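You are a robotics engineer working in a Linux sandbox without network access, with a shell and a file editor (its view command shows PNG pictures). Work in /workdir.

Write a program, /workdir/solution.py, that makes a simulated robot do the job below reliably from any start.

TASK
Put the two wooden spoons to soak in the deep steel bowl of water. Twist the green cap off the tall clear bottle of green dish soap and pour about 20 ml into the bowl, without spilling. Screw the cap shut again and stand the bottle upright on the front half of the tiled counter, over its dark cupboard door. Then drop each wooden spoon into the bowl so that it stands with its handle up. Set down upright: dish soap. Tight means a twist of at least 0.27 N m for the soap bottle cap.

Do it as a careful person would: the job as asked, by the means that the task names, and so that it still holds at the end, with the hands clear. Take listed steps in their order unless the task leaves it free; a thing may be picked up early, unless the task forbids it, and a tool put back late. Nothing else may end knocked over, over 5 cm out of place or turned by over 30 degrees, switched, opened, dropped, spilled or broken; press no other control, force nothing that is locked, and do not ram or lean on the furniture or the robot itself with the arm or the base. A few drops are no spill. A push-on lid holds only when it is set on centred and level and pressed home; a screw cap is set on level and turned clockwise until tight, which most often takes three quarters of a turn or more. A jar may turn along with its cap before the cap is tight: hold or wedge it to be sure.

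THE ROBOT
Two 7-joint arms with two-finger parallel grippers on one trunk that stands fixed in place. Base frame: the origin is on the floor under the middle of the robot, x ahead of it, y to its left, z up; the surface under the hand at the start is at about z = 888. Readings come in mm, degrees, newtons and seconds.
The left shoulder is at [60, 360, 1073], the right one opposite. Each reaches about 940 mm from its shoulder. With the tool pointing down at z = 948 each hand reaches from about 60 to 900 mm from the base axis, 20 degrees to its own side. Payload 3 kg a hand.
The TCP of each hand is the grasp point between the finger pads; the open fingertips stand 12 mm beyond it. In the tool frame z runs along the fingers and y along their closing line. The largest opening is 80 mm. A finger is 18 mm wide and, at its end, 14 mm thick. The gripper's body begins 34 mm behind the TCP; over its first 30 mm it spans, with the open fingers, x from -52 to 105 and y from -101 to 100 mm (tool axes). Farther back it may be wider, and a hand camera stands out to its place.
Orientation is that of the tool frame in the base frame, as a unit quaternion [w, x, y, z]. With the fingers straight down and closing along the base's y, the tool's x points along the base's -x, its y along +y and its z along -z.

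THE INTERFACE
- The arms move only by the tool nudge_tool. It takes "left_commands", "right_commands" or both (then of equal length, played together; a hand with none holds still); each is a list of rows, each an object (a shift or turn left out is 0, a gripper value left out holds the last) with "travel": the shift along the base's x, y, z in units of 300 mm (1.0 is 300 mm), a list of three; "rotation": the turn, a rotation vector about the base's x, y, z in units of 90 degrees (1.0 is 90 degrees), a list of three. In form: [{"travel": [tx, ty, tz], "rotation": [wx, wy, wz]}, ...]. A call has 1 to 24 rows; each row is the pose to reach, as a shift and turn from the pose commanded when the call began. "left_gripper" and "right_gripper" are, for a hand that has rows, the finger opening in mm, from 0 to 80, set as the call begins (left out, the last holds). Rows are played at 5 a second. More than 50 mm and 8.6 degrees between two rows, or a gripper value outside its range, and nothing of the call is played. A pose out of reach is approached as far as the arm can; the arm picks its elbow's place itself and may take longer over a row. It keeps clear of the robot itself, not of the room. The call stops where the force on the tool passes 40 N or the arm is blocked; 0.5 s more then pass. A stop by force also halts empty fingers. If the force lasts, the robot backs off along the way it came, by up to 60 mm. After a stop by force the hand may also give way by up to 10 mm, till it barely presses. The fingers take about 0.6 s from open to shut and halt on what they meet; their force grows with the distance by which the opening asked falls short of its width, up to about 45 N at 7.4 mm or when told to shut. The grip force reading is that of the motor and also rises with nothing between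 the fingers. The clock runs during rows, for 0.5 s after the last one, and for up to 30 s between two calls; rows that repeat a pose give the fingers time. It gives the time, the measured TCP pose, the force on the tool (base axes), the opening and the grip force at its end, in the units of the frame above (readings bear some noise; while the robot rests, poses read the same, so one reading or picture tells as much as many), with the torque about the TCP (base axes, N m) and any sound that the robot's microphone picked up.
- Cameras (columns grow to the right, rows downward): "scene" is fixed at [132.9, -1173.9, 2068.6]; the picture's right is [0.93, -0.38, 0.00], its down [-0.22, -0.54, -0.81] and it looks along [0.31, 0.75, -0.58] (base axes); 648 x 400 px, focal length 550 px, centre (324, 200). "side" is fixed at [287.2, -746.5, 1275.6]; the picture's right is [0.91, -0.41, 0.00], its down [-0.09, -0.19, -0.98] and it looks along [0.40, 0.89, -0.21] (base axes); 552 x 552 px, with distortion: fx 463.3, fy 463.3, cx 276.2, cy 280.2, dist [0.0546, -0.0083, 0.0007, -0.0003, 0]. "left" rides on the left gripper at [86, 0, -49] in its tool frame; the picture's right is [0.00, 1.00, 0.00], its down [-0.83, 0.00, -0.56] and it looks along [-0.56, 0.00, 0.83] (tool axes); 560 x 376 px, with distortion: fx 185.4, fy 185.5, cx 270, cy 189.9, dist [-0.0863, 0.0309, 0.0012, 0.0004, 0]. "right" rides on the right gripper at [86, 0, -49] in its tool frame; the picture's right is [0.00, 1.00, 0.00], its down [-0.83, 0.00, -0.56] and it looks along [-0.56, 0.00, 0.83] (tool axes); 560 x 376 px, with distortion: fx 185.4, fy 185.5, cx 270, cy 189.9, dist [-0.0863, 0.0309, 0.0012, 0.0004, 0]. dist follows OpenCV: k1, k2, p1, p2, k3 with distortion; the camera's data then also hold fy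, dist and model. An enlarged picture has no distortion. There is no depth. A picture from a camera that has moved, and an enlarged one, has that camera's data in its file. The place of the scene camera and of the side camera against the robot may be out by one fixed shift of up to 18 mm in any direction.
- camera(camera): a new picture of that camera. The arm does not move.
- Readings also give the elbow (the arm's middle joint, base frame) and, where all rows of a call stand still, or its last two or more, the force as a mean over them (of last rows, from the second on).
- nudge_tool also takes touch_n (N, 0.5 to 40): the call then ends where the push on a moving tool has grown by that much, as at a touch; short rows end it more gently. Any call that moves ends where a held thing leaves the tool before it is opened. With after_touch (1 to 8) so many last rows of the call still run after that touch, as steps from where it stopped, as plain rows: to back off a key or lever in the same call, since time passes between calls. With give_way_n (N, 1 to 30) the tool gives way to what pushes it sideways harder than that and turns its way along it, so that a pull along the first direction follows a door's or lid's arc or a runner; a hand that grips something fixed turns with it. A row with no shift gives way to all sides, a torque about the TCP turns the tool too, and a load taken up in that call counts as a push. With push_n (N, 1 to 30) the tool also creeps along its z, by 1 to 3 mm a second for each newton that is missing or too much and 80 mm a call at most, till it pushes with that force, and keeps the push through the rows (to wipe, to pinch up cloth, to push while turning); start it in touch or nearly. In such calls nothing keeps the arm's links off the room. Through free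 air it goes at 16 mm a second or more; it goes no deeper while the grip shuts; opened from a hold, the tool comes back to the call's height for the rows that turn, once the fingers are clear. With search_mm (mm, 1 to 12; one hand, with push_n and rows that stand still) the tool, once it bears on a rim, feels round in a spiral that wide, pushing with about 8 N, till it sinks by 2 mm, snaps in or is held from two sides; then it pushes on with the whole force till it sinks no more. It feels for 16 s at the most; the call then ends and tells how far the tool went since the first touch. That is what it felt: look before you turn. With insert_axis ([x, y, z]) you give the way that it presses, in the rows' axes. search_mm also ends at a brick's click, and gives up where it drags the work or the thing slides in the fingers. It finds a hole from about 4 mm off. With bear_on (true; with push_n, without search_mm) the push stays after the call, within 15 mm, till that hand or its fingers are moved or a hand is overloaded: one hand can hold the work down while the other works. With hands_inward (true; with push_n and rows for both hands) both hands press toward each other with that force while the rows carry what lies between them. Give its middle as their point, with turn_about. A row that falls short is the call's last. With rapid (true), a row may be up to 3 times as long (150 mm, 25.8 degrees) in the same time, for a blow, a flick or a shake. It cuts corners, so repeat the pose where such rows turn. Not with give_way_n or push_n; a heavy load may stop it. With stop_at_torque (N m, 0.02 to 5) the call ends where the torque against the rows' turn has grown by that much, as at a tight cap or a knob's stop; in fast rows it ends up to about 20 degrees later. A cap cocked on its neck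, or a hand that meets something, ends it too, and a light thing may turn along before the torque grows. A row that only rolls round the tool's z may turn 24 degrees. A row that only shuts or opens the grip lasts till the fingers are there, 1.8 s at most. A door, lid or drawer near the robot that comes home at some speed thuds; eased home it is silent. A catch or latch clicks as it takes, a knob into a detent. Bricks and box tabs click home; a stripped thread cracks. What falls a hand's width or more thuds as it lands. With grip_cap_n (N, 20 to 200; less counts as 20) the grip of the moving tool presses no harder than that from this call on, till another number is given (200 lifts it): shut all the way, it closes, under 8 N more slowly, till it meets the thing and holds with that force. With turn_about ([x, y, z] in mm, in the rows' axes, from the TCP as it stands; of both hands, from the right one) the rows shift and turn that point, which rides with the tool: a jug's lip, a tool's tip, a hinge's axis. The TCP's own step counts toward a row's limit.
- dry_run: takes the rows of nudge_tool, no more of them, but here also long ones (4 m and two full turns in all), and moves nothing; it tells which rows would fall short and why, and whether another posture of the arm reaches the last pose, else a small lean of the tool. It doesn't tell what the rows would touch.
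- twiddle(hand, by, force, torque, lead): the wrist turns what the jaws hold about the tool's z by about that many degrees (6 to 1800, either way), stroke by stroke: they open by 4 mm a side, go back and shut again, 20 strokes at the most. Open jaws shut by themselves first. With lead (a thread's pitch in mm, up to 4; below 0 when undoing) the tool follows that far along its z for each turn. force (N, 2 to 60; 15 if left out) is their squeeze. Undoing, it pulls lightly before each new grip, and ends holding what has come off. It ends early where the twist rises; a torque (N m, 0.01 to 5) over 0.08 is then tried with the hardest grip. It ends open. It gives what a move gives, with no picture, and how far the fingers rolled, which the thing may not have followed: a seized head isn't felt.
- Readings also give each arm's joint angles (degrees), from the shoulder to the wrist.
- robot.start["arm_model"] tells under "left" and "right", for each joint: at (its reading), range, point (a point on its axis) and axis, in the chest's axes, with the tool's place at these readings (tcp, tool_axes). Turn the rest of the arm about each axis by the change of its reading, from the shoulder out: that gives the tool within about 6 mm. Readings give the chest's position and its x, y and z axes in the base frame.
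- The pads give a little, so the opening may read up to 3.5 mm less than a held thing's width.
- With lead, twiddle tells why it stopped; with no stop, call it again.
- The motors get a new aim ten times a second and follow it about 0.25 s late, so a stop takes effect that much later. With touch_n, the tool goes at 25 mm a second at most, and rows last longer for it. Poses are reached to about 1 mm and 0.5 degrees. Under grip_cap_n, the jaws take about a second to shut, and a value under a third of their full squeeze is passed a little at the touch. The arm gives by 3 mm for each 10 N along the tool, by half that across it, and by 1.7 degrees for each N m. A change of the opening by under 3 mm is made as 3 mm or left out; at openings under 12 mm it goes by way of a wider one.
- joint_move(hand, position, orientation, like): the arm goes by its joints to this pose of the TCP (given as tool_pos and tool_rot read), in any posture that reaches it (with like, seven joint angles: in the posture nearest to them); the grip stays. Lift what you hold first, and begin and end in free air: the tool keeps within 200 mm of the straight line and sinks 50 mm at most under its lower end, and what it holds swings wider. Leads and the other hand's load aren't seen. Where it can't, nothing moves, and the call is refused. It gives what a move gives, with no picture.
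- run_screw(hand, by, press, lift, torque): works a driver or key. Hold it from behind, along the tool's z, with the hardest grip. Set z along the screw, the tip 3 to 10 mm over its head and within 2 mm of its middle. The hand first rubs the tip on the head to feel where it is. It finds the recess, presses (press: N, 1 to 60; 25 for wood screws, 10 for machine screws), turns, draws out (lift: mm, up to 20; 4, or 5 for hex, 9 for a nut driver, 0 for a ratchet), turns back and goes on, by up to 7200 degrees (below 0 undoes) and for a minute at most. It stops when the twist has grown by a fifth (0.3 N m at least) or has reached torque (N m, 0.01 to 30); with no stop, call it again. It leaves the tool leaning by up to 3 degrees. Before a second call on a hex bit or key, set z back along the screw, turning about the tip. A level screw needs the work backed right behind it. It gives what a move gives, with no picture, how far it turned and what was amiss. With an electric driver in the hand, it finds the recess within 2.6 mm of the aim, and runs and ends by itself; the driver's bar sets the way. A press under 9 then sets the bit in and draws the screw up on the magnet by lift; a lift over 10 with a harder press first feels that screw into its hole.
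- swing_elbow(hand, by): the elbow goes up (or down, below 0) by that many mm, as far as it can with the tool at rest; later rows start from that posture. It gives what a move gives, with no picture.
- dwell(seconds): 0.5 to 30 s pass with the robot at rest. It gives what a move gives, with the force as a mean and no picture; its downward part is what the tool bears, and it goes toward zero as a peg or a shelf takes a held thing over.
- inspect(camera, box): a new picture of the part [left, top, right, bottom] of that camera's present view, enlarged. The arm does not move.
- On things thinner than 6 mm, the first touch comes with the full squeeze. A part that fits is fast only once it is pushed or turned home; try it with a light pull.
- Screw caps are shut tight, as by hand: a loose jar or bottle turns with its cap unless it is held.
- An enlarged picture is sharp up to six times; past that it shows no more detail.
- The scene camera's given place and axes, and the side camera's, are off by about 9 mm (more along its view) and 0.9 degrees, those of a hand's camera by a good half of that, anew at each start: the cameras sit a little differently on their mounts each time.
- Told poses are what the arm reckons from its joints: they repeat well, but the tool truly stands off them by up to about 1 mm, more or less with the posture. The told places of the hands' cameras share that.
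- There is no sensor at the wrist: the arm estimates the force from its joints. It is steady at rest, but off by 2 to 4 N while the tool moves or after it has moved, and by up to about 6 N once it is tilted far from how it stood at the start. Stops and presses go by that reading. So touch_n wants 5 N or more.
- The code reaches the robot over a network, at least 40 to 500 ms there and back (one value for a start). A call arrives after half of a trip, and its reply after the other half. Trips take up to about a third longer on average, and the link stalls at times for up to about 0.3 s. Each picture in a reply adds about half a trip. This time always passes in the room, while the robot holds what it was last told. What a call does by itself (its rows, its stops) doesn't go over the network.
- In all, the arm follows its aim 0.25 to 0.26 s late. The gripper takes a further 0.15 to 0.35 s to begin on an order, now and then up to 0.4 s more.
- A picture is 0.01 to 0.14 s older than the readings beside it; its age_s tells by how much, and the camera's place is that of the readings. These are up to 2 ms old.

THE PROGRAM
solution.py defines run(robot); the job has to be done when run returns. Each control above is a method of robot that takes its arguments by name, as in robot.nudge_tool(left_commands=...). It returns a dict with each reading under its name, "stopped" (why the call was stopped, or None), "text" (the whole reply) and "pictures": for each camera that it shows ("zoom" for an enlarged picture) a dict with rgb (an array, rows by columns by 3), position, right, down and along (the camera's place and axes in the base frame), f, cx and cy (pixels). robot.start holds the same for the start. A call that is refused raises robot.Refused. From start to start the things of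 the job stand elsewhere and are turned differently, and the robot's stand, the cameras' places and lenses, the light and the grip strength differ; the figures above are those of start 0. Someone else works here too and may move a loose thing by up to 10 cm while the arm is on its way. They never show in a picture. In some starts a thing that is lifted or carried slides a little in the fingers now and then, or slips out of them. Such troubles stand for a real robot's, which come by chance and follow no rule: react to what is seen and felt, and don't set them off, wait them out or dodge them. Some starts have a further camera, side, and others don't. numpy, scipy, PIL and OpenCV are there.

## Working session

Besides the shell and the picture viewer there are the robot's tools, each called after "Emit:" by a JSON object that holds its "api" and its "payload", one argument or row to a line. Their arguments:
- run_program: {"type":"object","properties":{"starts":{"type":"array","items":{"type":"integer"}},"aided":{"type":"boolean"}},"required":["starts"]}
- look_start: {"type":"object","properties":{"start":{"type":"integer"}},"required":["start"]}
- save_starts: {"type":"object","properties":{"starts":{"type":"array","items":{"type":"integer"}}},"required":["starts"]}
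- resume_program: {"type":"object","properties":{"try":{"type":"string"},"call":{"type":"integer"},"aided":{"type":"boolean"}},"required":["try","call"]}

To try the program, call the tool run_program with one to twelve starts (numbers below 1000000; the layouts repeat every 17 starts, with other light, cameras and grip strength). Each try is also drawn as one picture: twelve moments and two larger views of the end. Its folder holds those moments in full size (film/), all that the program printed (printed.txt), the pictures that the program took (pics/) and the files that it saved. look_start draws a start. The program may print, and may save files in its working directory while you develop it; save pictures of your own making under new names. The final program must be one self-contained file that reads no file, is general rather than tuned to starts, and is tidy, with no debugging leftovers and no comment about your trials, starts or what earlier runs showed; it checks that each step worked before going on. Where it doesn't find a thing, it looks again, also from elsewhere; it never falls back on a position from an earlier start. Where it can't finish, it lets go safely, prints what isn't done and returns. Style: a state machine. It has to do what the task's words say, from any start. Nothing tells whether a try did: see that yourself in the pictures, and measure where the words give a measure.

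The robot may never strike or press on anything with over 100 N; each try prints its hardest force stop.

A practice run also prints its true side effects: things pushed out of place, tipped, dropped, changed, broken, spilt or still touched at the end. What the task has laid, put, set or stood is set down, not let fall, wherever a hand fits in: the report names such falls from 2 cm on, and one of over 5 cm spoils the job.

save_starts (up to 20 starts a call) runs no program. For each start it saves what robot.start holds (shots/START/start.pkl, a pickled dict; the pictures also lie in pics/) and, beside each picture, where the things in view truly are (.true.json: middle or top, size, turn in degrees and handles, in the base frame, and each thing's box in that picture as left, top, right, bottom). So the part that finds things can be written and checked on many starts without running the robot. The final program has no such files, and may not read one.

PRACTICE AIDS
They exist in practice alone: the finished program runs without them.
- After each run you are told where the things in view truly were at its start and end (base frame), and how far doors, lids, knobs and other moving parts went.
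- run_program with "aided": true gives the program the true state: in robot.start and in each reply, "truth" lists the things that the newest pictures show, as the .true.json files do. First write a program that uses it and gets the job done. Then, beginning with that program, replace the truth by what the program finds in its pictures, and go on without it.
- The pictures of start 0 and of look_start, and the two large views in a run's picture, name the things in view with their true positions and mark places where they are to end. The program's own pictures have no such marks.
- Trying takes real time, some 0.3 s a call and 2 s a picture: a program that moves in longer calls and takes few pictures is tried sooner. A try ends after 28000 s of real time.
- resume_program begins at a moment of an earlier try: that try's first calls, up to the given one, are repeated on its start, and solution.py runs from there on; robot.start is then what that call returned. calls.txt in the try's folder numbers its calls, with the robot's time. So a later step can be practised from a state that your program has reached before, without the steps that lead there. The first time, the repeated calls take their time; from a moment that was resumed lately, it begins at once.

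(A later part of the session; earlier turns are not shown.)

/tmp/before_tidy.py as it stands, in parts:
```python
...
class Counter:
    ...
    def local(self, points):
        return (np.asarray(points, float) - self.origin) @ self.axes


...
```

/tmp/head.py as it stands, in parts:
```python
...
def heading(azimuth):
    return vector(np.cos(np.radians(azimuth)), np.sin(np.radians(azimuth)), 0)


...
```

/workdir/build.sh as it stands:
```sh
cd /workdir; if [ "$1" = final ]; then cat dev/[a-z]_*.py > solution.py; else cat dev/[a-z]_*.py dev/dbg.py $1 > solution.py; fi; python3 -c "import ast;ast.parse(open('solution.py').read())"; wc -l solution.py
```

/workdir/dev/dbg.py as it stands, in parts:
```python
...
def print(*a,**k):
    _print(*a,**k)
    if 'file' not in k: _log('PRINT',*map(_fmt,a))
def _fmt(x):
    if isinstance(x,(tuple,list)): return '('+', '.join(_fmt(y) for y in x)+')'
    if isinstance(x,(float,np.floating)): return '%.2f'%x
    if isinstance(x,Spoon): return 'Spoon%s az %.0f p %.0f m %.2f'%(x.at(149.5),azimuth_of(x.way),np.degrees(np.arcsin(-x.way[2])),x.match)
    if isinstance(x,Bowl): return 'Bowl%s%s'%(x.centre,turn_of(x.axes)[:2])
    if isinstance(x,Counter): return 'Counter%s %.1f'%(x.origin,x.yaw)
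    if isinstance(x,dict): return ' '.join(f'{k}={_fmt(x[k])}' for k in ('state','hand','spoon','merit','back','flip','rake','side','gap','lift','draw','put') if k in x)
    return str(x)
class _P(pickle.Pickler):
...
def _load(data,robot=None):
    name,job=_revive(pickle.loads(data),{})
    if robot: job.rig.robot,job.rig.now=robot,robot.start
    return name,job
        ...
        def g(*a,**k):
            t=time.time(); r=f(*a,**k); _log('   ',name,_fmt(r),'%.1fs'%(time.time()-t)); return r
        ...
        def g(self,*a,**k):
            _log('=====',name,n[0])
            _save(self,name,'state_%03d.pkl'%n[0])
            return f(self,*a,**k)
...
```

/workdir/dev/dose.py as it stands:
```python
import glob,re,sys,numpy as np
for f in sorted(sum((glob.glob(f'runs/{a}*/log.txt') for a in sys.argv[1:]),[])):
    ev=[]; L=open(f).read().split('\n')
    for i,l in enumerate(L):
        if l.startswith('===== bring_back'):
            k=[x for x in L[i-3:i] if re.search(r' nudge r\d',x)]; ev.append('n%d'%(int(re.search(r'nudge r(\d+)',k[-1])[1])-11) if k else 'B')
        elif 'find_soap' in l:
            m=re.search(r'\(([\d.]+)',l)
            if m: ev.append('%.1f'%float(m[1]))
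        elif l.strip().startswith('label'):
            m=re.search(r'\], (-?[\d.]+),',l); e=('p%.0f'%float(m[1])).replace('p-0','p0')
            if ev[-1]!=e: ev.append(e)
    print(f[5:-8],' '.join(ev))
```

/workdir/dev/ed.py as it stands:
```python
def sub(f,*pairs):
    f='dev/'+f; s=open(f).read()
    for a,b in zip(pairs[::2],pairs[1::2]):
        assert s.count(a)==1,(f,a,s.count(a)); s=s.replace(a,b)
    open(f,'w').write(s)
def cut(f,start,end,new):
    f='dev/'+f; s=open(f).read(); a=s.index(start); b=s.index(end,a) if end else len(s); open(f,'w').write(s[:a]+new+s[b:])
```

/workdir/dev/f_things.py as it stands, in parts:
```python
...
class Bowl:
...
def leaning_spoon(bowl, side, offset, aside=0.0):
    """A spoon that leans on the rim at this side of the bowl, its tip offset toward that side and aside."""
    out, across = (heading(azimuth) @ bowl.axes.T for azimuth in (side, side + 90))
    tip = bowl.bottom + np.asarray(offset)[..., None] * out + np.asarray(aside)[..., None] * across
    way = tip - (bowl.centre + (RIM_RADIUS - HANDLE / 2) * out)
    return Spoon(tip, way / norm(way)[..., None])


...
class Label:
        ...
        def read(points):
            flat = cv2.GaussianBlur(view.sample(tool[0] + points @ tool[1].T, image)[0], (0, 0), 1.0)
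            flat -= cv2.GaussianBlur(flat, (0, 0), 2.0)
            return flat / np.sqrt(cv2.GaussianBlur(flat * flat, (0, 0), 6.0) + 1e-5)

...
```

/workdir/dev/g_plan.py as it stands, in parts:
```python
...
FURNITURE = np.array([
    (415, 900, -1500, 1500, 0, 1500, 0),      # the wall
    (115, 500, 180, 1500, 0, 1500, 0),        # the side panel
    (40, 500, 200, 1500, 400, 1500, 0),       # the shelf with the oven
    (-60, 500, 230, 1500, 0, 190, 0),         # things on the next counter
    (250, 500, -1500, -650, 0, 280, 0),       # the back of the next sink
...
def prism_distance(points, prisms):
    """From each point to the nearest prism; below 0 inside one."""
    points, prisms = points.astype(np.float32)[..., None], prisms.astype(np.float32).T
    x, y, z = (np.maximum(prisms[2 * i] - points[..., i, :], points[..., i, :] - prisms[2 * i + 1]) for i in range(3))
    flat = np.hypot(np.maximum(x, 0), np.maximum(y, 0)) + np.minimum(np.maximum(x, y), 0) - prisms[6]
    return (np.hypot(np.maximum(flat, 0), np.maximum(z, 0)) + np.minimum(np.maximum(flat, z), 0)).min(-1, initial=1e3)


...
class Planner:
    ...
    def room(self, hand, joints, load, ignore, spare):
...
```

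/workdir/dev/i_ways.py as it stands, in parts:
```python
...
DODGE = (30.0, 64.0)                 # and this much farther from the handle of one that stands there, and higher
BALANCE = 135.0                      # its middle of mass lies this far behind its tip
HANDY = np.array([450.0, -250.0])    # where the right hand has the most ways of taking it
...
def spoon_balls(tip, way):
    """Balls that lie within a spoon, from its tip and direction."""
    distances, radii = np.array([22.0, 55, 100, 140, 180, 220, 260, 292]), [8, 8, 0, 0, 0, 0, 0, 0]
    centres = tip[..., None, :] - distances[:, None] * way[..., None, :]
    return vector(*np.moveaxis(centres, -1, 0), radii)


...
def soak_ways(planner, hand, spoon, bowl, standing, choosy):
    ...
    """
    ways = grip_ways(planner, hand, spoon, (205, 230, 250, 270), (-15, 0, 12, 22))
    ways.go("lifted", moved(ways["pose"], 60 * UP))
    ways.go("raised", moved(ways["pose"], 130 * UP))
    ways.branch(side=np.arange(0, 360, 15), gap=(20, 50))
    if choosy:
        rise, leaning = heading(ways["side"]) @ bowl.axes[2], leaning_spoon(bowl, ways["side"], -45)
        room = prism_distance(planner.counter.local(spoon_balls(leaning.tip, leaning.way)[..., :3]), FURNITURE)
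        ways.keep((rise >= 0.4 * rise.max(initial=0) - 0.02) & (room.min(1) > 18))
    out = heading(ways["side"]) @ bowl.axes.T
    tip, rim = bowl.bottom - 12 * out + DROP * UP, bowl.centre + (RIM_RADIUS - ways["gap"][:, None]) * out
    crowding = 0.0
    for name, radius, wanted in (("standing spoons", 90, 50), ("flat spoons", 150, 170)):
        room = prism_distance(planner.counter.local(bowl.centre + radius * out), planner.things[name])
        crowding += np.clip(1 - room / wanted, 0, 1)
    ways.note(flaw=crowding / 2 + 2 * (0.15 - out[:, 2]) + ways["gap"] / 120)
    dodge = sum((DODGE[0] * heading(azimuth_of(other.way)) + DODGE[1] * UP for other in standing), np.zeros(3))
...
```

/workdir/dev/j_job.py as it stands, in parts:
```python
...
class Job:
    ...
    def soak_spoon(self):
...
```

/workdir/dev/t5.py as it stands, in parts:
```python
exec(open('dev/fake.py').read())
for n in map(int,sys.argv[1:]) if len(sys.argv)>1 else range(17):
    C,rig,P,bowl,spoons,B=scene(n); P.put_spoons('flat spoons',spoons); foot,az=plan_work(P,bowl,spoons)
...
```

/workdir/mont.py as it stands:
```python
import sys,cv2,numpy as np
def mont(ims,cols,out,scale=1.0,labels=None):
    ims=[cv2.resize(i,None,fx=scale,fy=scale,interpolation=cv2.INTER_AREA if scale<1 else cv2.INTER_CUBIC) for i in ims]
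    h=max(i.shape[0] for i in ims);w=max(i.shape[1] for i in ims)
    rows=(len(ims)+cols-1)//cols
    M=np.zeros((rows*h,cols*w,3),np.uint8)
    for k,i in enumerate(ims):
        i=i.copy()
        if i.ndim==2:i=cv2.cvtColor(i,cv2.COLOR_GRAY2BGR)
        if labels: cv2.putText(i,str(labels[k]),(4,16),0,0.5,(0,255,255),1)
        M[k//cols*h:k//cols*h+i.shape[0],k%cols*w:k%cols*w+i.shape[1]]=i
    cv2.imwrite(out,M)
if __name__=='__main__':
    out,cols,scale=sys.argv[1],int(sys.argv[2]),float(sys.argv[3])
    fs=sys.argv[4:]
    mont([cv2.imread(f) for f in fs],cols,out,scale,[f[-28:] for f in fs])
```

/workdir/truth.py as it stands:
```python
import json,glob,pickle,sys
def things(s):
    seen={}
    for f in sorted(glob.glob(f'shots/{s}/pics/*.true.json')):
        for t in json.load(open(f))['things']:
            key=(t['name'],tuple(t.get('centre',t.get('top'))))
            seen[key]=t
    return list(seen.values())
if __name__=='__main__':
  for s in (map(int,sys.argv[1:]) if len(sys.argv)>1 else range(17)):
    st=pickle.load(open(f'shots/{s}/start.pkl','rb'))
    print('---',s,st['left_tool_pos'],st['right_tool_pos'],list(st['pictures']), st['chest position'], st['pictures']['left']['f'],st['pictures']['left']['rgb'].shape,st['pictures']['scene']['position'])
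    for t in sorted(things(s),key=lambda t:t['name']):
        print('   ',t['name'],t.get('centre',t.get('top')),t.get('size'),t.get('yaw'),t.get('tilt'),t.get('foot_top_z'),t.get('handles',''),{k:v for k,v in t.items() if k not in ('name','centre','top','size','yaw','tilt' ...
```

```bash
cd /workdir; python3 dev/dose.py 049; grep -n "=====\|plan_spoons\|truth\|find_standing\|find_bowl" runs/049_start140008/log.txt | sed -n '/choose_spoon/,$p' | cut -c1-220 | head -70
```

```text
049_start1024 58.6 59.1 59.6 p0 n3 p0 46.6 p0 n2 p4 42.4 p0 n2 p0 38.5
049_start1034 59.1 58.5 59.4 p0 n3 p4 40.8 40.2 40.7
049_start140000 59.5 59.3 60.5 p0 n3 p2 47.5 p0 n2 p0 42.8 p0 n2 p0 39.3
049_start140004 60.0 59.9 59.8 p0 n3 p3 48.3 p0 n2 p1 p0 44.2 p0 n2 p0 40.5
049_start140008 59.4 59.8 60.5 p0 n3 p0 46.8 p-1 n2 p0 43.1 p0 n2 p0 39.5
049_start140011 59.8 60.5 60.9 p0 n3 p0 48.9 p-4 n2 p-4 43.7 p0 n1 p1 40.9
288:===== choose_spoon 158
291:    plan_spoons state=shift_spoon hand=left spoon=Spoon[ 530.5 -147.1  894. ] az 107 p -0 m 0.73 merit=1.00 back=100 flip=-1 rake=0 lift=55 draw=0 put=[541.3  94.3 901.5 269.3  -0. ] 9.5s
292:===== shift_spoon 160
303:   truth ('spoon', ([530, -149, 896], 110, 3))
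305:   truth ('spoon', ([531, -149, 951], 110, 3))
307:   truth ('spoon', ([541, 43, 951], 90, 3))
309:   truth ('spoon', ([541, 43, 896], 89, 3))
311:   truth ('spoon', ([541, 43, 896], 89, 0))
314:===== survey 172
322:    find_bowl (Bowl[ 728.4 -178.7  913.2][ 8.1 -4.5], 0.79) 0.5s
328:    find_standing () 0.7s
329:===== choose_spoon 182
332:    plan_spoons state=soak_spoon hand=right spoon=Spoon[544.4  42.7 894. ] az 89 p -0 m 0.82 merit=0.46 back=205 flip=1 rake=12 side=45 gap=50 8.8s
333:===== soak_spoon 184
344:   truth ('spoon', ([543, 43, 896], 87, 1))
346:   truth ('spoon', ([543, 43, 956], 87, 2))
348:   truth ('spoon', ([674, -64, 1095], -1, 29))
350:   truth ('spoon', ([747, -143, 1121], -132, 71))
352:   truth ('spoon', ([762, -145, 1125], -146, 75))
354:   truth ('spoon', ([761, -145, 959], -146, 76))
356:   truth ('spoon', ([763, -145, 929], -144, 76))
358:   truth ('r bowl', ([743, -187, 835], -88, 8)) ('spoon', ([783, -130, 885], -142, 54))
360:   truth ('r bowl', ([746, -188, 835], -87, 10)) ('spoon', ([790, -134, 882], -145, 53))
362:===== survey 199
371:    find_bowl (Bowl[ 751.  -179.3  913.8][8.8 5. ], 0.66) 0.4s
377:    find_standing (Spoon[ 784.2 -132.2  879.5] az -149 p 47 m 0.57) 0.8s
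378:===== choose_spoon 210
381:    plan_spoons state=shift_spoon hand=left spoon=Spoon[779.3 129.7 894. ] az -128 p -0 m 0.87 merit=0.47 back=135 flip=-1 rake=0 lift=55 draw=120 put=[ 538.7 -110.7  901.5  269.3   -0. ] 6.3s
382:===== shift_spoon 212
384:   truth ('bottle', ([1009, 278, 1008], 170, 0))
394:   truth ('spoon', ([778, 126, 896], -129, 1))
396:   truth ('spoon', ([777, 125, 951], -129, 1))
398:   truth ('spoon', ([591, -80, 951], 130, 1))
400:   truth ('spoon', ([538, -122, 950], 89, 1))
402:   truth ('spoon', ([538, -122, 896], 89, 1))
404:   truth ('spoon', ([539, -122, 896], 89, 0))
407:===== survey 225
415:    find_bowl (Bowl[ 751.1 -179.4  913.4][8.9 4.9], 0.66) 0.4s
421:    find_standing (Spoon[ 783.4 -131.5  879.2] az -151 p 47 m 0.58) 0.8s
422:===== choose_spoon 235
425:    plan_spoons state=soak_spoon hand=right spoon=Spoon[ 541.8 -120.   894. ] az 88 p -0 m 0.80 merit=1.00 back=270 flip=-1 rake=22 side=120 gap=20 2.4s
426:===== soak_spoon 237
437:   truth ('spoon', ([541, -122, 896], 88, 1))
439:   truth ('spoon', ([541, -123, 956], 88, 1))
441:   truth ('spoon', ([496, -178, 1089], -179, 29))
443:   truth ('spoon', ([689, -131, 1119], -59, 66))
445:   truth ('spoon', ([688, -131, 1017], -59, 66))
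447:   truth ('spoon', ([685, -127, 985], -60, 69))
449:   truth ('spoon', ([794, -137, 883], -145, 59)) ('spoon', ([717, -122, 897], -78, 58))
451:   truth ('spoon', ([794, -137, 882], -145, 59))
453:===== survey 251
461:    find_bowl (Bowl[ 750.7 -179.6  914.4][9. 5.], 0.62) 0.4s
467:    find_standing (Spoon[ 723.5 -108.5  901.8] az -63 p 64 m 0.63, Spoon[ 786.8 -134.9  879.6] az -153 p 47 m 0.58) 0.8s
468:===== park_hands 261
```

View /workdir/runs/049_start140008/film.png

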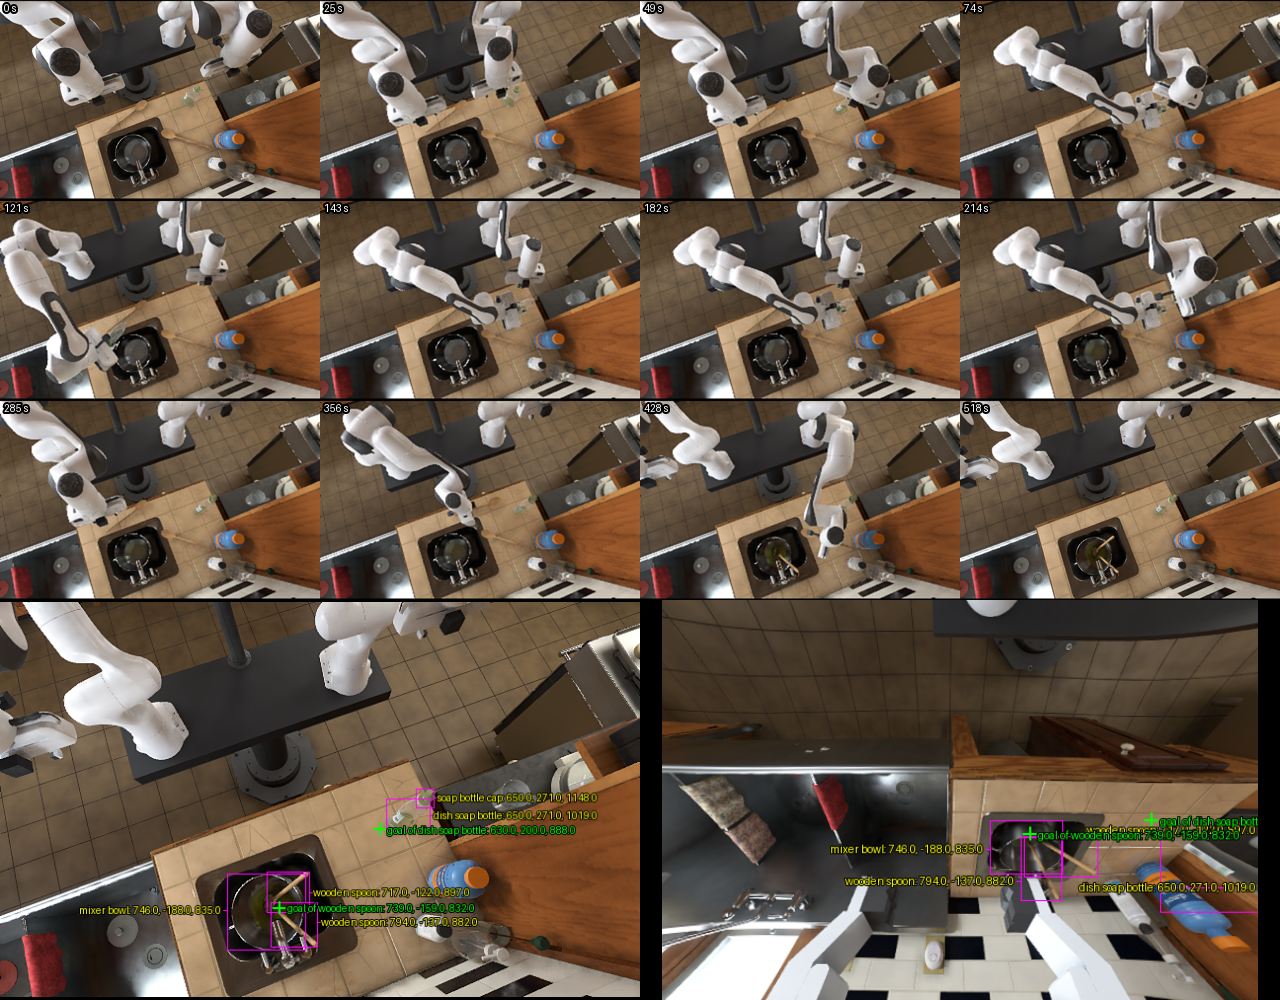

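```bash
cd /workdir && sed -n 1,75p dev/g_plan.py; cat > /tmp/p20.py <<'EOF'
exec(open('dev/load.py').read())
name,job=_load(open('runs/049_start140008/state_182.pkl','rb').read())
C=job.counter; print(_fmt(C),_fmt(job.bowl))
sides=np.arange(0,181,15)
for b in (job.bowl,Bowl(np.array([751,-179.3,913.8]),[8.8,5.])):
    l=leaning_spoon(b,sides,-45); room=prism_distance(C.local(spoon_balls(l.tip,l.way)[...,:3]),FURNITURE).min(1)
    print(dict(zip(sides.tolist(),room.round().tolist()))); print('  rise',(heading(sides)@b.axes[2]).round(3).tolist(), 'pitch',np.degrees(np.arcsin(-l.way[:,2])).round())
EOF
python3 /tmp/p20.py
python3 - <<'EOF'
import glob,re
# each soak: side, gap, nth spoon, bowl tilt before and after
for f in sorted(glob.glob('/workdir/runs/04[679]*/log.txt')):
    out=[];bowl=None;pend=None
    for l in open(f):
        m=re.search(r'find_bowl \(Bowl\[.*?\]\[ *(\S+) +(\S+?) *\]',l)
        if m:
            bowl=float(m[2])
            if pend: out.append(pend+'%+.0f'%bowl); pend=None
        m=re.search(r'plan_spoons state=soak_spoon hand=(\w).*side=(\d+) gap=(\d+)',l)
        if m: pend=f'{m[1]} s{m[2]} g{m[3]} {bowl:+.0f}>'
    print(f.split('/')[-2],' | '.join(out))
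EOF
```

```text
# ---------------------------------------------------------------- arm model and way finding

# Balls (x, y, z, radius) in the tool frame that cover fingers, gripper body, camera and wrist housing.
HAND_BALLS = np.array([(0, y, z, 28) for y in (-75, -38, 0, 38, 75) for z in (-61, -85)]
                      + [(0, -25, -16, 16), (0, 25, -16, 16), (*CAMERA_AT, 22), (50, 0, -72, 14),
                         (0, 0, -135, 50), (-62, 0, -125, 28), (0, 0, -195, 55), (0, 0, -230, 50)], float)
NO_LOAD = np.zeros((0, 4))
ARM_RADII = np.array([58, 52, 42, 45, 62, 66, 66, 65], float)

# Fixed things and the things that stand in the corner, in the counter's frame, as upright prisms:
# x from, x to, y from, y to, height from, height to, and the radius by which the outline is grown.
WORKTOP = np.array([(-180, 500, -1500, 1500, -900, 0, 0)], float)
BASIN = np.array([(-8, 225, -517, -212, 0, 15, 0)], float)    # a load that may touch the counter keeps off it
FURNITURE = np.array([
    (415, 900, -1500, 1500, 0, 1500, 0),      # the wall
    (115, 500, 180, 1500, 0, 1500, 0),        # the side panel
    (40, 500, 200, 1500, 400, 1500, 0),       # the shelf with the oven
    (-60, 500, 230, 1500, 0, 190, 0),         # things on the next counter
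    (250, 500, -1500, -650, 0, 280, 0),       # the back of the next sink
    (185, 270, -362, -362, 0, 90, 15),        # the spout
    (249, 249, -414, -310, 0, 86, 28),        # the taps
    (180, 235, 118, 118, 0, 242, 45),         # the bottles in the corner
    (267, 322, 14, 14, 0, 186, 28),
    (332, 400, 78, 160, 0, 290, 32),
], float)


class Arm:
    """Kinematics of one arm for many postures at once."""

    def __init__(self, start, hand):
        model, chest, chest_axes = start["arm_model"][hand], start["chest position"], np.array(start["chest axes"])
        self.side = 1 if hand == "left" else -1
        self.zero, self.range = np.array(model["at"]), np.array(model["range"])
        self.pivots = chest + np.array([*model["point"], model["tcp"]]) @ chest_axes
        self.spins = np.array(model["axis"]) @ chest_axes
        self.spins /= norm(self.spins)[:, None]
        self.cross = np.cross(np.eye(3), self.spins[:, None])
        self.tool = Rotation.from_matrix((np.array(model["tool_axes"]) @ chest_axes).T).as_matrix()

    def forward(self, joints):
        """The joints' points with the TCP last, the joints' axes, and the tool's axes."""
        angles = np.radians(joints - self.zero)[..., None, None]
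        turns = np.eye(3) + np.sin(angles) * self.cross + (1 - np.cos(angles)) * (self.cross @ self.cross)
        points, spins, axes = [np.tile(self.pivots[0], (len(joints), 1))], [], np.eye(3)
        for i in range(7):
            axes = axes @ turns[:, i]
            spins.append(axes @ self.spins[i])
            points.append(points[-1] + axes @ (self.pivots[i + 1] - self.pivots[i]))
        return np.stack(points, 1), np.stack(spins, 1), axes @ self.tool

    def follow(self, joints, poses):
        """The nearest postures that reach the poses, and how far they miss them."""
        goal = axes_of(poses)
        elbow = np.maximum(joints[:, 3], 33)    # a stretched elbow bends the usual way
        joints = np.c_[joints[:, :3], elbow, joints[:, 4:]]
        for step in range(4):
            points, spins, axes = self.forward(joints)
            miss = np.c_[(poses[:, :3] - points[:, 7]) / 300, np.cross(axes, goal, axis=1).sum(2) / 2]
            if step == 3:
                return joints, norm(miss) * 300
            jacobian = np.concatenate([np.cross(spins, points[:, 7:] - points[:, :7]) / 300, spins], 2)
            square = jacobian.transpose(0, 2, 1) @ jacobian + 2e-3 * np.eye(6)
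            joints = joints + np.degrees(jacobian @ np.linalg.solve(square, miss[..., None]))[..., 0]

    def slack(self, joints):
        """How many degrees the posture keeps from the joints' limits and from a stretched elbow."""
        limits = np.minimum(joints - self.range[:, 0], self.range[:, 1] - joints).min(-1)
        return np.minimum(limits, joints[..., 3] - 30)

    def balls(self, joints, load=NO_LOAD):
        """Centres and radii of balls that cover the arm, the hand and its load."""
        points, spins, axes = self.forward(joints)
Counter[637.7 203.5 888. ] -0.7 Bowl[ 728.4 -178.7  913.2][ 8.1 -4.5]
{0: -4.0, 15: -8.0, 30: 15.0, 45: 36.0, 60: 55.0, 75: 68.0, 90: 80.0, 105: 88.0, 120: 93.0, 135: 97.0, 150: 100.0, 165: 99.0, 180: 98.0}
  rise [0.077, 0.111, 0.137, 0.154, 0.161, 0.156, 0.141, 0.116, 0.083, 0.045, 0.003, -0.038, -0.077] pitch [51. 53. 55. 56. 56. 56. 55. 53. 51. 49. 46. 44. 42.]
{0: -23.0, 15: -23.0, 30: -15.0, 45: 10.0, 60: 42.0, 75: 54.0, 90: 66.0, 105: 77.0, 120: 82.0, 135: 86.0, 150: 89.0, 165: 92.0, 180: 93.0}
  rise [-0.087, -0.044, 0.001, 0.047, 0.089, 0.125, 0.153, 0.17, 0.176, 0.169, 0.152, 0.123, 0.087] pitch [41. 43. 46. 49. 51. 54. 55. 57. 57. 57. 55. 53. 51.]
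046_start31014 r s75 g20 -2>-4 | r s45 g20 -4>-4
046_start31015 r s60 g20 -4>-4 | r s105 g20 -4>-4
046_start52005 r s60 g20 -4>-5 | r s90 g20 -4>-5
046_start52009 r s60 g20 -4>-4 | r s45 g20 -4>-4 | r s105 g20 -4>-4
047_start1024 r s60 g50 -4>-4 | r s45 g20 -4>-4
047_start1031 r s45 g20 -4>-1 | r s90 g20 -1>-4
047_start1032 r s45 g20 -4>-3 | r s90 g20 -4>-4
047_start1033 r s45 g50 -4>+5 | r s120 g20 +5>+5
047_start1034 r s60 g20 -5>+4 | r s90 g50 +4>-2
047_start1036 r s60 g20 -4>-4 | r s60 g20 -4>-4 | r s120 g20 -4>-4
047_start31014 r s105 g20 -4>-4 | r s60 g20 -4>-3 | r s60 g20 -3>-4
047_start52009 r s90 g20 -4>-4 | r s45 g20 -4>-4
049_start1024 r s60 g50 -4>-4 | r s45 g50 -4>-4
049_start1034 r s60 g20 -5>-5 | r s45 g20 -5>-5
049_start140000 r s45 g50 -4>-4 | r s45 g50 -4>+6 | r s105 g20 +5>+5
049_start140004 r s45 g20 -4>-4 | r s45 g20 -4>-4
049_start140008 r s45 g50 -4>+5 | r s120 g20 +5>+5
049_start140011 r s45 g20 -4>-2 | r s90 g20 -2>-2 | r s90 g20 -2>-4
```

```bash
cd /workdir && cat > /tmp/p21.py <<'EOF'
import glob,pickle,re
for d in sorted(glob.glob('runs/0[2-4]*')):
    fs=sorted(glob.glob(d+'/v*.pkl'))[-14:]
    best={}
    for f in fs:
        try: now=pickle.load(open(f,'rb'))[2]
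        except Exception: continue
        for t in now.get('truth',[]):
            if 'tap' in t['name']:
                best[t['name'][10:]]=t
    if best:
        vals={k:{a:b for a,b in t.items() if isinstance(b,(int,float)) and a not in('yaw','tilt','open','shut')} for k,t in best.items()}
        if d.endswith('049_start140008'): print(best)
        if any(abs(x)>0.05 and abs(x)!=90 for v in vals.values() for x in v.values()):
            print(d,vals,re.findall(r'state=soak_spoon.*side=(\d+) gap=(\d+)',open(d+'/log.txt').read()))
EOF
timeout 500 python3 /tmp/p21.py | cut -c1-700
```

```text
runs/030_start5 {'hot tap': {'now': 0.0}, 'cold tap': {'now': 3.5}} [('0', '50'), ('345', '50')]
{'cold tap': {'name': 'hand sink cold tap', 'centre': [879.0, -213.0, 947.0], 'handles': [[855.0, -213.0, 972.0]], 'moves': 'turns', 'axis': [0.0, 0.0, 1.0], 'pivot': [883.0, -213.0, 922.0], 'now': 0.0, 'shut_open': [0.0, 90.0]}, 'hot tap': {'name': 'hand sink hot tap', 'centre': [879.0, -109.0, 947.0], 'handles': [[855.0, -109.0, 972.0]], 'moves': 'turns', 'axis': [0.0, 0.0, -1.0], 'pivot': [883.0, -109.0, 922.0], 'now': 0.4, 'shut_open': [0.0, 90.0]}}
runs/049_start140008 {'cold tap': {'now': 0.0}, 'hot tap': {'now': 0.4}} [('45', '50'), ('120', '20')]
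```

```bash
cd /workdir && cat dev/fake.py | cut -c1-220; (OMP_NUM_THREADS=1 python3 dev/t5.py > /tmp/t5_old.txt 2>&1 &); sleep 8; cat > /tmp/e4.py <<'EOF'
exec(open('dev/ed.py').read())
sub('i_ways.py','(room.min(1) > 18))','(room.min(1) > ROCKING))',
'''BALANCE = 135.0 ''','''ROCKING = 44.0                       # room that its handle needs, as the bowl may rock when it leans on the rim
BALANCE = 135.0 ''')
EOF
python3 /tmp/e4.py; OMP_NUM_THREADS=1 timeout 560 python3 dev/t5.py > /tmp/t5_new.txt 2>&1; wc -l /tmp/t5_*.txt
```

```text
exec(open('dev/load.py').read())
class Fake:
    def __init__(s,st):
        s.arms={h:Arm(st,h) for h in HANDS}; s.q={h:np.array(st[h+'_joint angles']) for h in HANDS}
        r=Rig.__new__(Rig); r.now=st; r.yaw=dict.fromkeys(HANDS,0.); s.p={h:r.pose(h) for h in HANDS}
    def pose(s,h): return s.p[h]
    def joints(s,h): return s.q[h]
    def reach(s,h,*poses,**k):
        for b in poses:
            for p in between(s.p[h],b,30,8): s.q[h]=s.arms[h].follow(s.q[h][None],p[None])[0][0]
            s.p[h]=b
def scene(n):
    st=pickle.load(open(f'shots/{n}/start.pkl','rb')); A=things(n); T={t['name']:t for t in A}; G=np.array(T['tiled counter'].get('centre',T['tiled counter'].get('top')))
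    C=Counter(G[0],G[1],0); rig=Fake(st); P=Planner(rig,st,C); bowl=Bowl(C.place(106,-379,23),(8.3,-1))
    spoons=[Spoon(at_height(np.array(t['centre']),894)+heading(t['yaw'])*149.5,heading(t['yaw'])) for t in A if t['name']=='wooden spoon']
    P.put('bowl',(bowl.centre+15*UP,100,103))
    rig.reach('right',pose_at(C.place(-60,-400,350),0,9)); rig.reach('left',pose_at(C.place(-60,-90,350),0,9))
    return C,rig,P,bowl,spoons,at_height(np.array(T['dish soap bottle']['centre']),TOP)
def why(P,h,q,load=NO_LOAD):
    c,r=P.arms[h].balls(q[None],load); l=P.counter.local(c)[0]; out=[]
    for n,pr in [*P.things.items(),('top',WORKTOP)]:
        for k,p in enumerate(pr):
            d=prism_distance(l,p[None])-r[0]; out.append((round(float(d.min())),n,k,int(d.argmin())))
    return sorted(out)[:3],'slack %.0f'%P.arms[h].slack(q)
  74 /tmp/t5_new.txt
  72 /tmp/t5_old.txt
 146 total
```

```bash
cd /workdir && cat > /tmp/sq.py <<'EOF'
import sys,re
def rd(f):
    out={}
    for l in open(f):
        if l.startswith('L'): k=l.split()[0]; out[k]=''
        else:
            w=l.split(); m=re.search(r' m([\d.]+)',l); s=re.search(r' s(\d+) g(\d+)',l)
            out[k]+=f" {w[0][:3]}-{w[1] if len(w)>1 else ''}{m[1] if m else ''}"+(f"(s{s[1]}g{s[2]})" if s else '')
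    return out
R=[rd(f) for f in sys.argv[1:]]
for k in R[0]:
    for i,r in enumerate(R): print(k if i==0 else '   ',r.get(k))
EOF
sed -i 's/bowl=Bowl(C.place(106,-379,23),(8.3,-1))/bowl=Bowl(C.place(94,-381,24),(8.2,-4.3))/' dev/fake.py
(OMP_NUM_THREADS=1 timeout 560 python3 dev/t5.py > /tmp/t5_new2.txt 2>&1 &); sed 's/^for n in/ROCKING=18\nfor n in/' dev/t5.py > /tmp/t5o.py;  OMP_NUM_THREADS=1 timeout 560 python3 /tmp/t5o.py > /tmp/t5_old2.txt 2>&1; sleep 15; python3 /tmp/sq.py /tmp/t5_old2.txt /tmp/t5_new2.txt; echo; python3 /tmp/sq.py /tmp/t5_new.txt
```

```text
L0  soa-r1.00(s60g20) shi-l0.57 soa-r0.62(s45g20)
     soa-r1.00(s60g20) shi-l0.24 soa-r0.70(s105g20)
L1  soa-r0.65(s60g20) soa-l0.36(s45g50)
     soa-r0.65(s60g20) shi-l0.53 soa-r0.70(s105g20)
L2  soa-r1.00(s60g20) shi-l0.76 soa-r1.00(s90g20)
     soa-r1.00(s60g20) shi-l0.76 soa-r1.00(s90g20)
L3  soa-r0.98(s45g20) shi-r0.63 soa-r0.60(s90g20)
     soa-r1.00(s60g20) shi-r0.63 soa-r0.60(s90g20)
L4  shi-l1.00 soa-r1.00(s60g50) shi-l1.00 shi-r0.88 soa-r0.60(s45g20)
     shi-l1.00 soa-r1.00(s60g50) shi-l1.00 shi-r0.88 soa-r0.54(s60g20)
L5  soa-r0.35(s45g50) shi-l1.00 soa-r0.58(s45g20)
     shi-l1.00 soa-r0.70(s60g20) shi-l1.00 soa-r0.25(s105g20)
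L6  nud-r0.22 soa-r0.95(s90g20) soa-r0.59(s45g20)
     nud-r0.22 soa-r0.95(s90g20) soa-r0.66(s60g20)
L7  soa-r0.86(s60g20) shi-r0.53 soa-r0.70(s105g20)
     soa-r0.86(s60g20) shi-r0.53 soa-r0.70(s105g20)
L8  soa-r0.97(s45g20) shi-r0.37 soa-r1.00(s90g20)
     soa-r0.97(s60g20) shi-r0.37 soa-r1.00(s90g20)
L9  soa-r0.98(s45g20) shi-l0.64 soa-r0.70(s90g20)
     shi-l0.97 soa-r1.00(s60g20) shi-r0.97 soa-r0.60(s90g20)
L10  soa-r0.88(s60g50) shi-l0.53 soa-r0.70(s105g20)
     soa-r0.88(s60g50) shi-l0.53 soa-r0.70(s105g20)
L11  soa-r0.53(s45g20) shi-l1.00 soa-r0.76(s75g20)
     soa-r0.53(s60g20) shi-l1.00 soa-r0.76(s75g20)
L12  shi-l1.00 soa-r0.70(s45g20) shi-l1.00 soa-r0.76(s45g50)
     shi-l1.00 soa-r0.60(s60g20) shi-l0.43 soa-r0.60(s90g20)
L13  shi-l1.00 soa-r0.50(s45g50) shi-l0.53 soa-r0.70(s90g20)
     shi-l1.00 soa-r0.50(s60g50) shi-l0.44 soa-r0.59(s120g20)
L14  soa-r0.99(s60g20) shi-r0.91 soa-r0.51(s45g50)
    None
L15  shi-l1.00 soa-r0.70(s45g20) shi-l0.24 soa-r0.60(s90g20)
    None
L16  soa-r0.98(s45g20) shi-r0.57 soa-r0.70(s90g20)
    None

L0  soa-r1.00(s75g20) shi-l0.57 soa-r0.88(s60g20)
L1  soa-r0.68(s60g20) shi-l0.57 soa-r1.00(s105g20)
L2  soa-r1.00(s75g20) shi-l0.72 soa-r1.00(s90g20)
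L3  soa-r0.97(s60g20) shi-l0.90 soa-r0.52(s60g50)
L4  shi-l1.00 soa-r1.00(s60g50) shi-l1.00 shi-r1.00 soa-r0.45(s75g20)
L5  shi-l1.00 soa-r0.90(s75g20) shi-l1.00 soa-r0.67(s60g50)
L6  nud-r0.22 soa-r0.95(s105g20) soa-r0.56(s60g20)
L7  soa-r0.80(s75g20) shi-r0.26 soa-r0.95(s120g20)
L8  soa-r1.00(s60g20) shi-r0.32 soa-r1.00(s90g20)
L9  shi-l0.97 soa-r1.00(s75g20) shi-r0.97 soa-r0.90(s90g20)
L10  soa-r0.58(s75g20) shi-r0.45 soa-r1.00(s105g20)
L11  soa-r0.76(s60g50) shi-l1.00 soa-r0.61(s90g20)
L12  shi-l1.00 soa-r0.70(s75g20) shi-l0.47 soa-r0.68(s90g20)
L13  shi-l1.00 soa-r0.59(s60g50) shi-l0.53 soa-r0.63(s105g20)
L14  soa-r0.90(s60g20) shi-r0.91 soa-r0.34(s90g20)
L15  soa-r0.41(s60g20) shi-l0.26 soa-r0.57(s60g50)
L16  soa-r0.97(s60g20) shi-l0.72 soa-r1.00(s105g20)
```

```bash
cd /workdir && python3 /tmp/sq.py /tmp/t5_new2.txt | tail -3; sh build.sh final && grep -n '.\{121,\}' solution.py; cp solution.py runs/final_v3.py; diff runs/final_v2.py solution.py
```

```text
L11  soa-r0.53(s60g20) shi-l1.00 soa-r0.76(s75g20)
L12  shi-l1.00 soa-r0.60(s60g20) shi-l0.43 soa-r0.60(s90g20)
L13  shi-l1.00 soa-r0.50(s60g50) shi-l0.44 soa-r0.59(s120g20)
1751 solution.py
684,685c684,686
<         def mismatch(values):
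<             return -np.corrcoef(read(points @ turn([0, -values[3], 0]).T + values[:3]).ravel(), self.fine.ravel())[0, 1]
---
>         def mismatch(values):    # slide, pivot, and a sideways rock that does not matter to the pour
>             placed = points @ turn([0, -values[3], values[4]]).T + values[:3]
>             return -np.corrcoef(read(placed).ravel(), self.fine.ravel())[0, 1]
687c688
<         def guesses(along):
---
>         def guesses(along, rock):
689c690
<                 axes, slide = turn([0, -pivot, 0]), self.slide + [along, 0, depth]
---
>                 axes, slide = turn([0, -pivot, rock]), self.slide + [along, 0, depth]
692c693
<                 yield match[i, j], *(slide + axes @ [0.8 * i - 6.4, 0.8 * j - 1.6, 0]), pivot
---
>                 yield match[i, j], *(slide + axes @ [0.8 * i - 6.4, 0.8 * j - 1.6, 0]), pivot, rock
694,697c695,698
<         fit = polish(mismatch, [*self.slide, self.pivot], 0.3)
<         if -fit.fun < 0.45 or abs(fit.x[3] - self.pivot) > 0.35 or norm(fit.x[:3] - self.slide) > 1.1:
<             for along in (0, -11, 11, -22, 22):
<                 fits = [polish(mismatch, guess[1:], 0.3) for guess in sorted(guesses(along))[-4:]]
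---
>         fit = polish(mismatch, [*self.slide, self.pivot, 0], 0.3)
>         if -fit.fun < 0.6 or abs(fit.x[3] - self.pivot) > 0.35 or norm(fit.x[:3] - self.slide) > 1.1:
>             for along, rock in ((0, 0), (0, 1.5), (0, -1.5), (-11, 0), (11, 0), (-22, 0), (22, 0)):
>                 fits = [polish(mismatch, guess[1:], 0.3) for guess in sorted(guesses(along, rock))[-4:]]
699c700
<                 if -fit.fun > 0.45:
---
>                 if -fit.fun > 0.6:
1025a1027
> ROCKING = 44.0                       # room that its handle needs, as the bowl may rock when it leans on the rim
1088c1090
<         ways.keep((rise >= 0.4 * rise.max(initial=0) - 0.02) & (room.min(1) > 18))
---
>         ways.keep((rise >= 0.4 * rise.max(initial=0) - 0.02) & (room.min(1) > ROCKING))
1205c1207
< PORTION = 15.0                       # the most in one dip: if the bottle slips in the fingers then, more runs out
---
> LAST_PORTION = 4.0                   # what is missing beyond this is poured by halves, in case the bottle slips
1576c1578
<         """Dip the bottle's mouth over the bowl, for as long as the missing soap takes to run out."""
---
>         """Dip the bottle's mouth over the bowl, for as long as the next portion takes to run out."""
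1588,1589c1590,1591
<         loose = max(self.left - KEPT, 1.0)
<         decay = -np.log(max(1 - min(DOSE - self.poured(), PORTION) / loose, 0.25))
---
>         loose, missing = max(self.left - KEPT, 1.0), DOSE - self.poured()
>         decay = -np.log(max(1 - min(missing, (missing + LAST_PORTION) / 2) / loose, 0.25))
```

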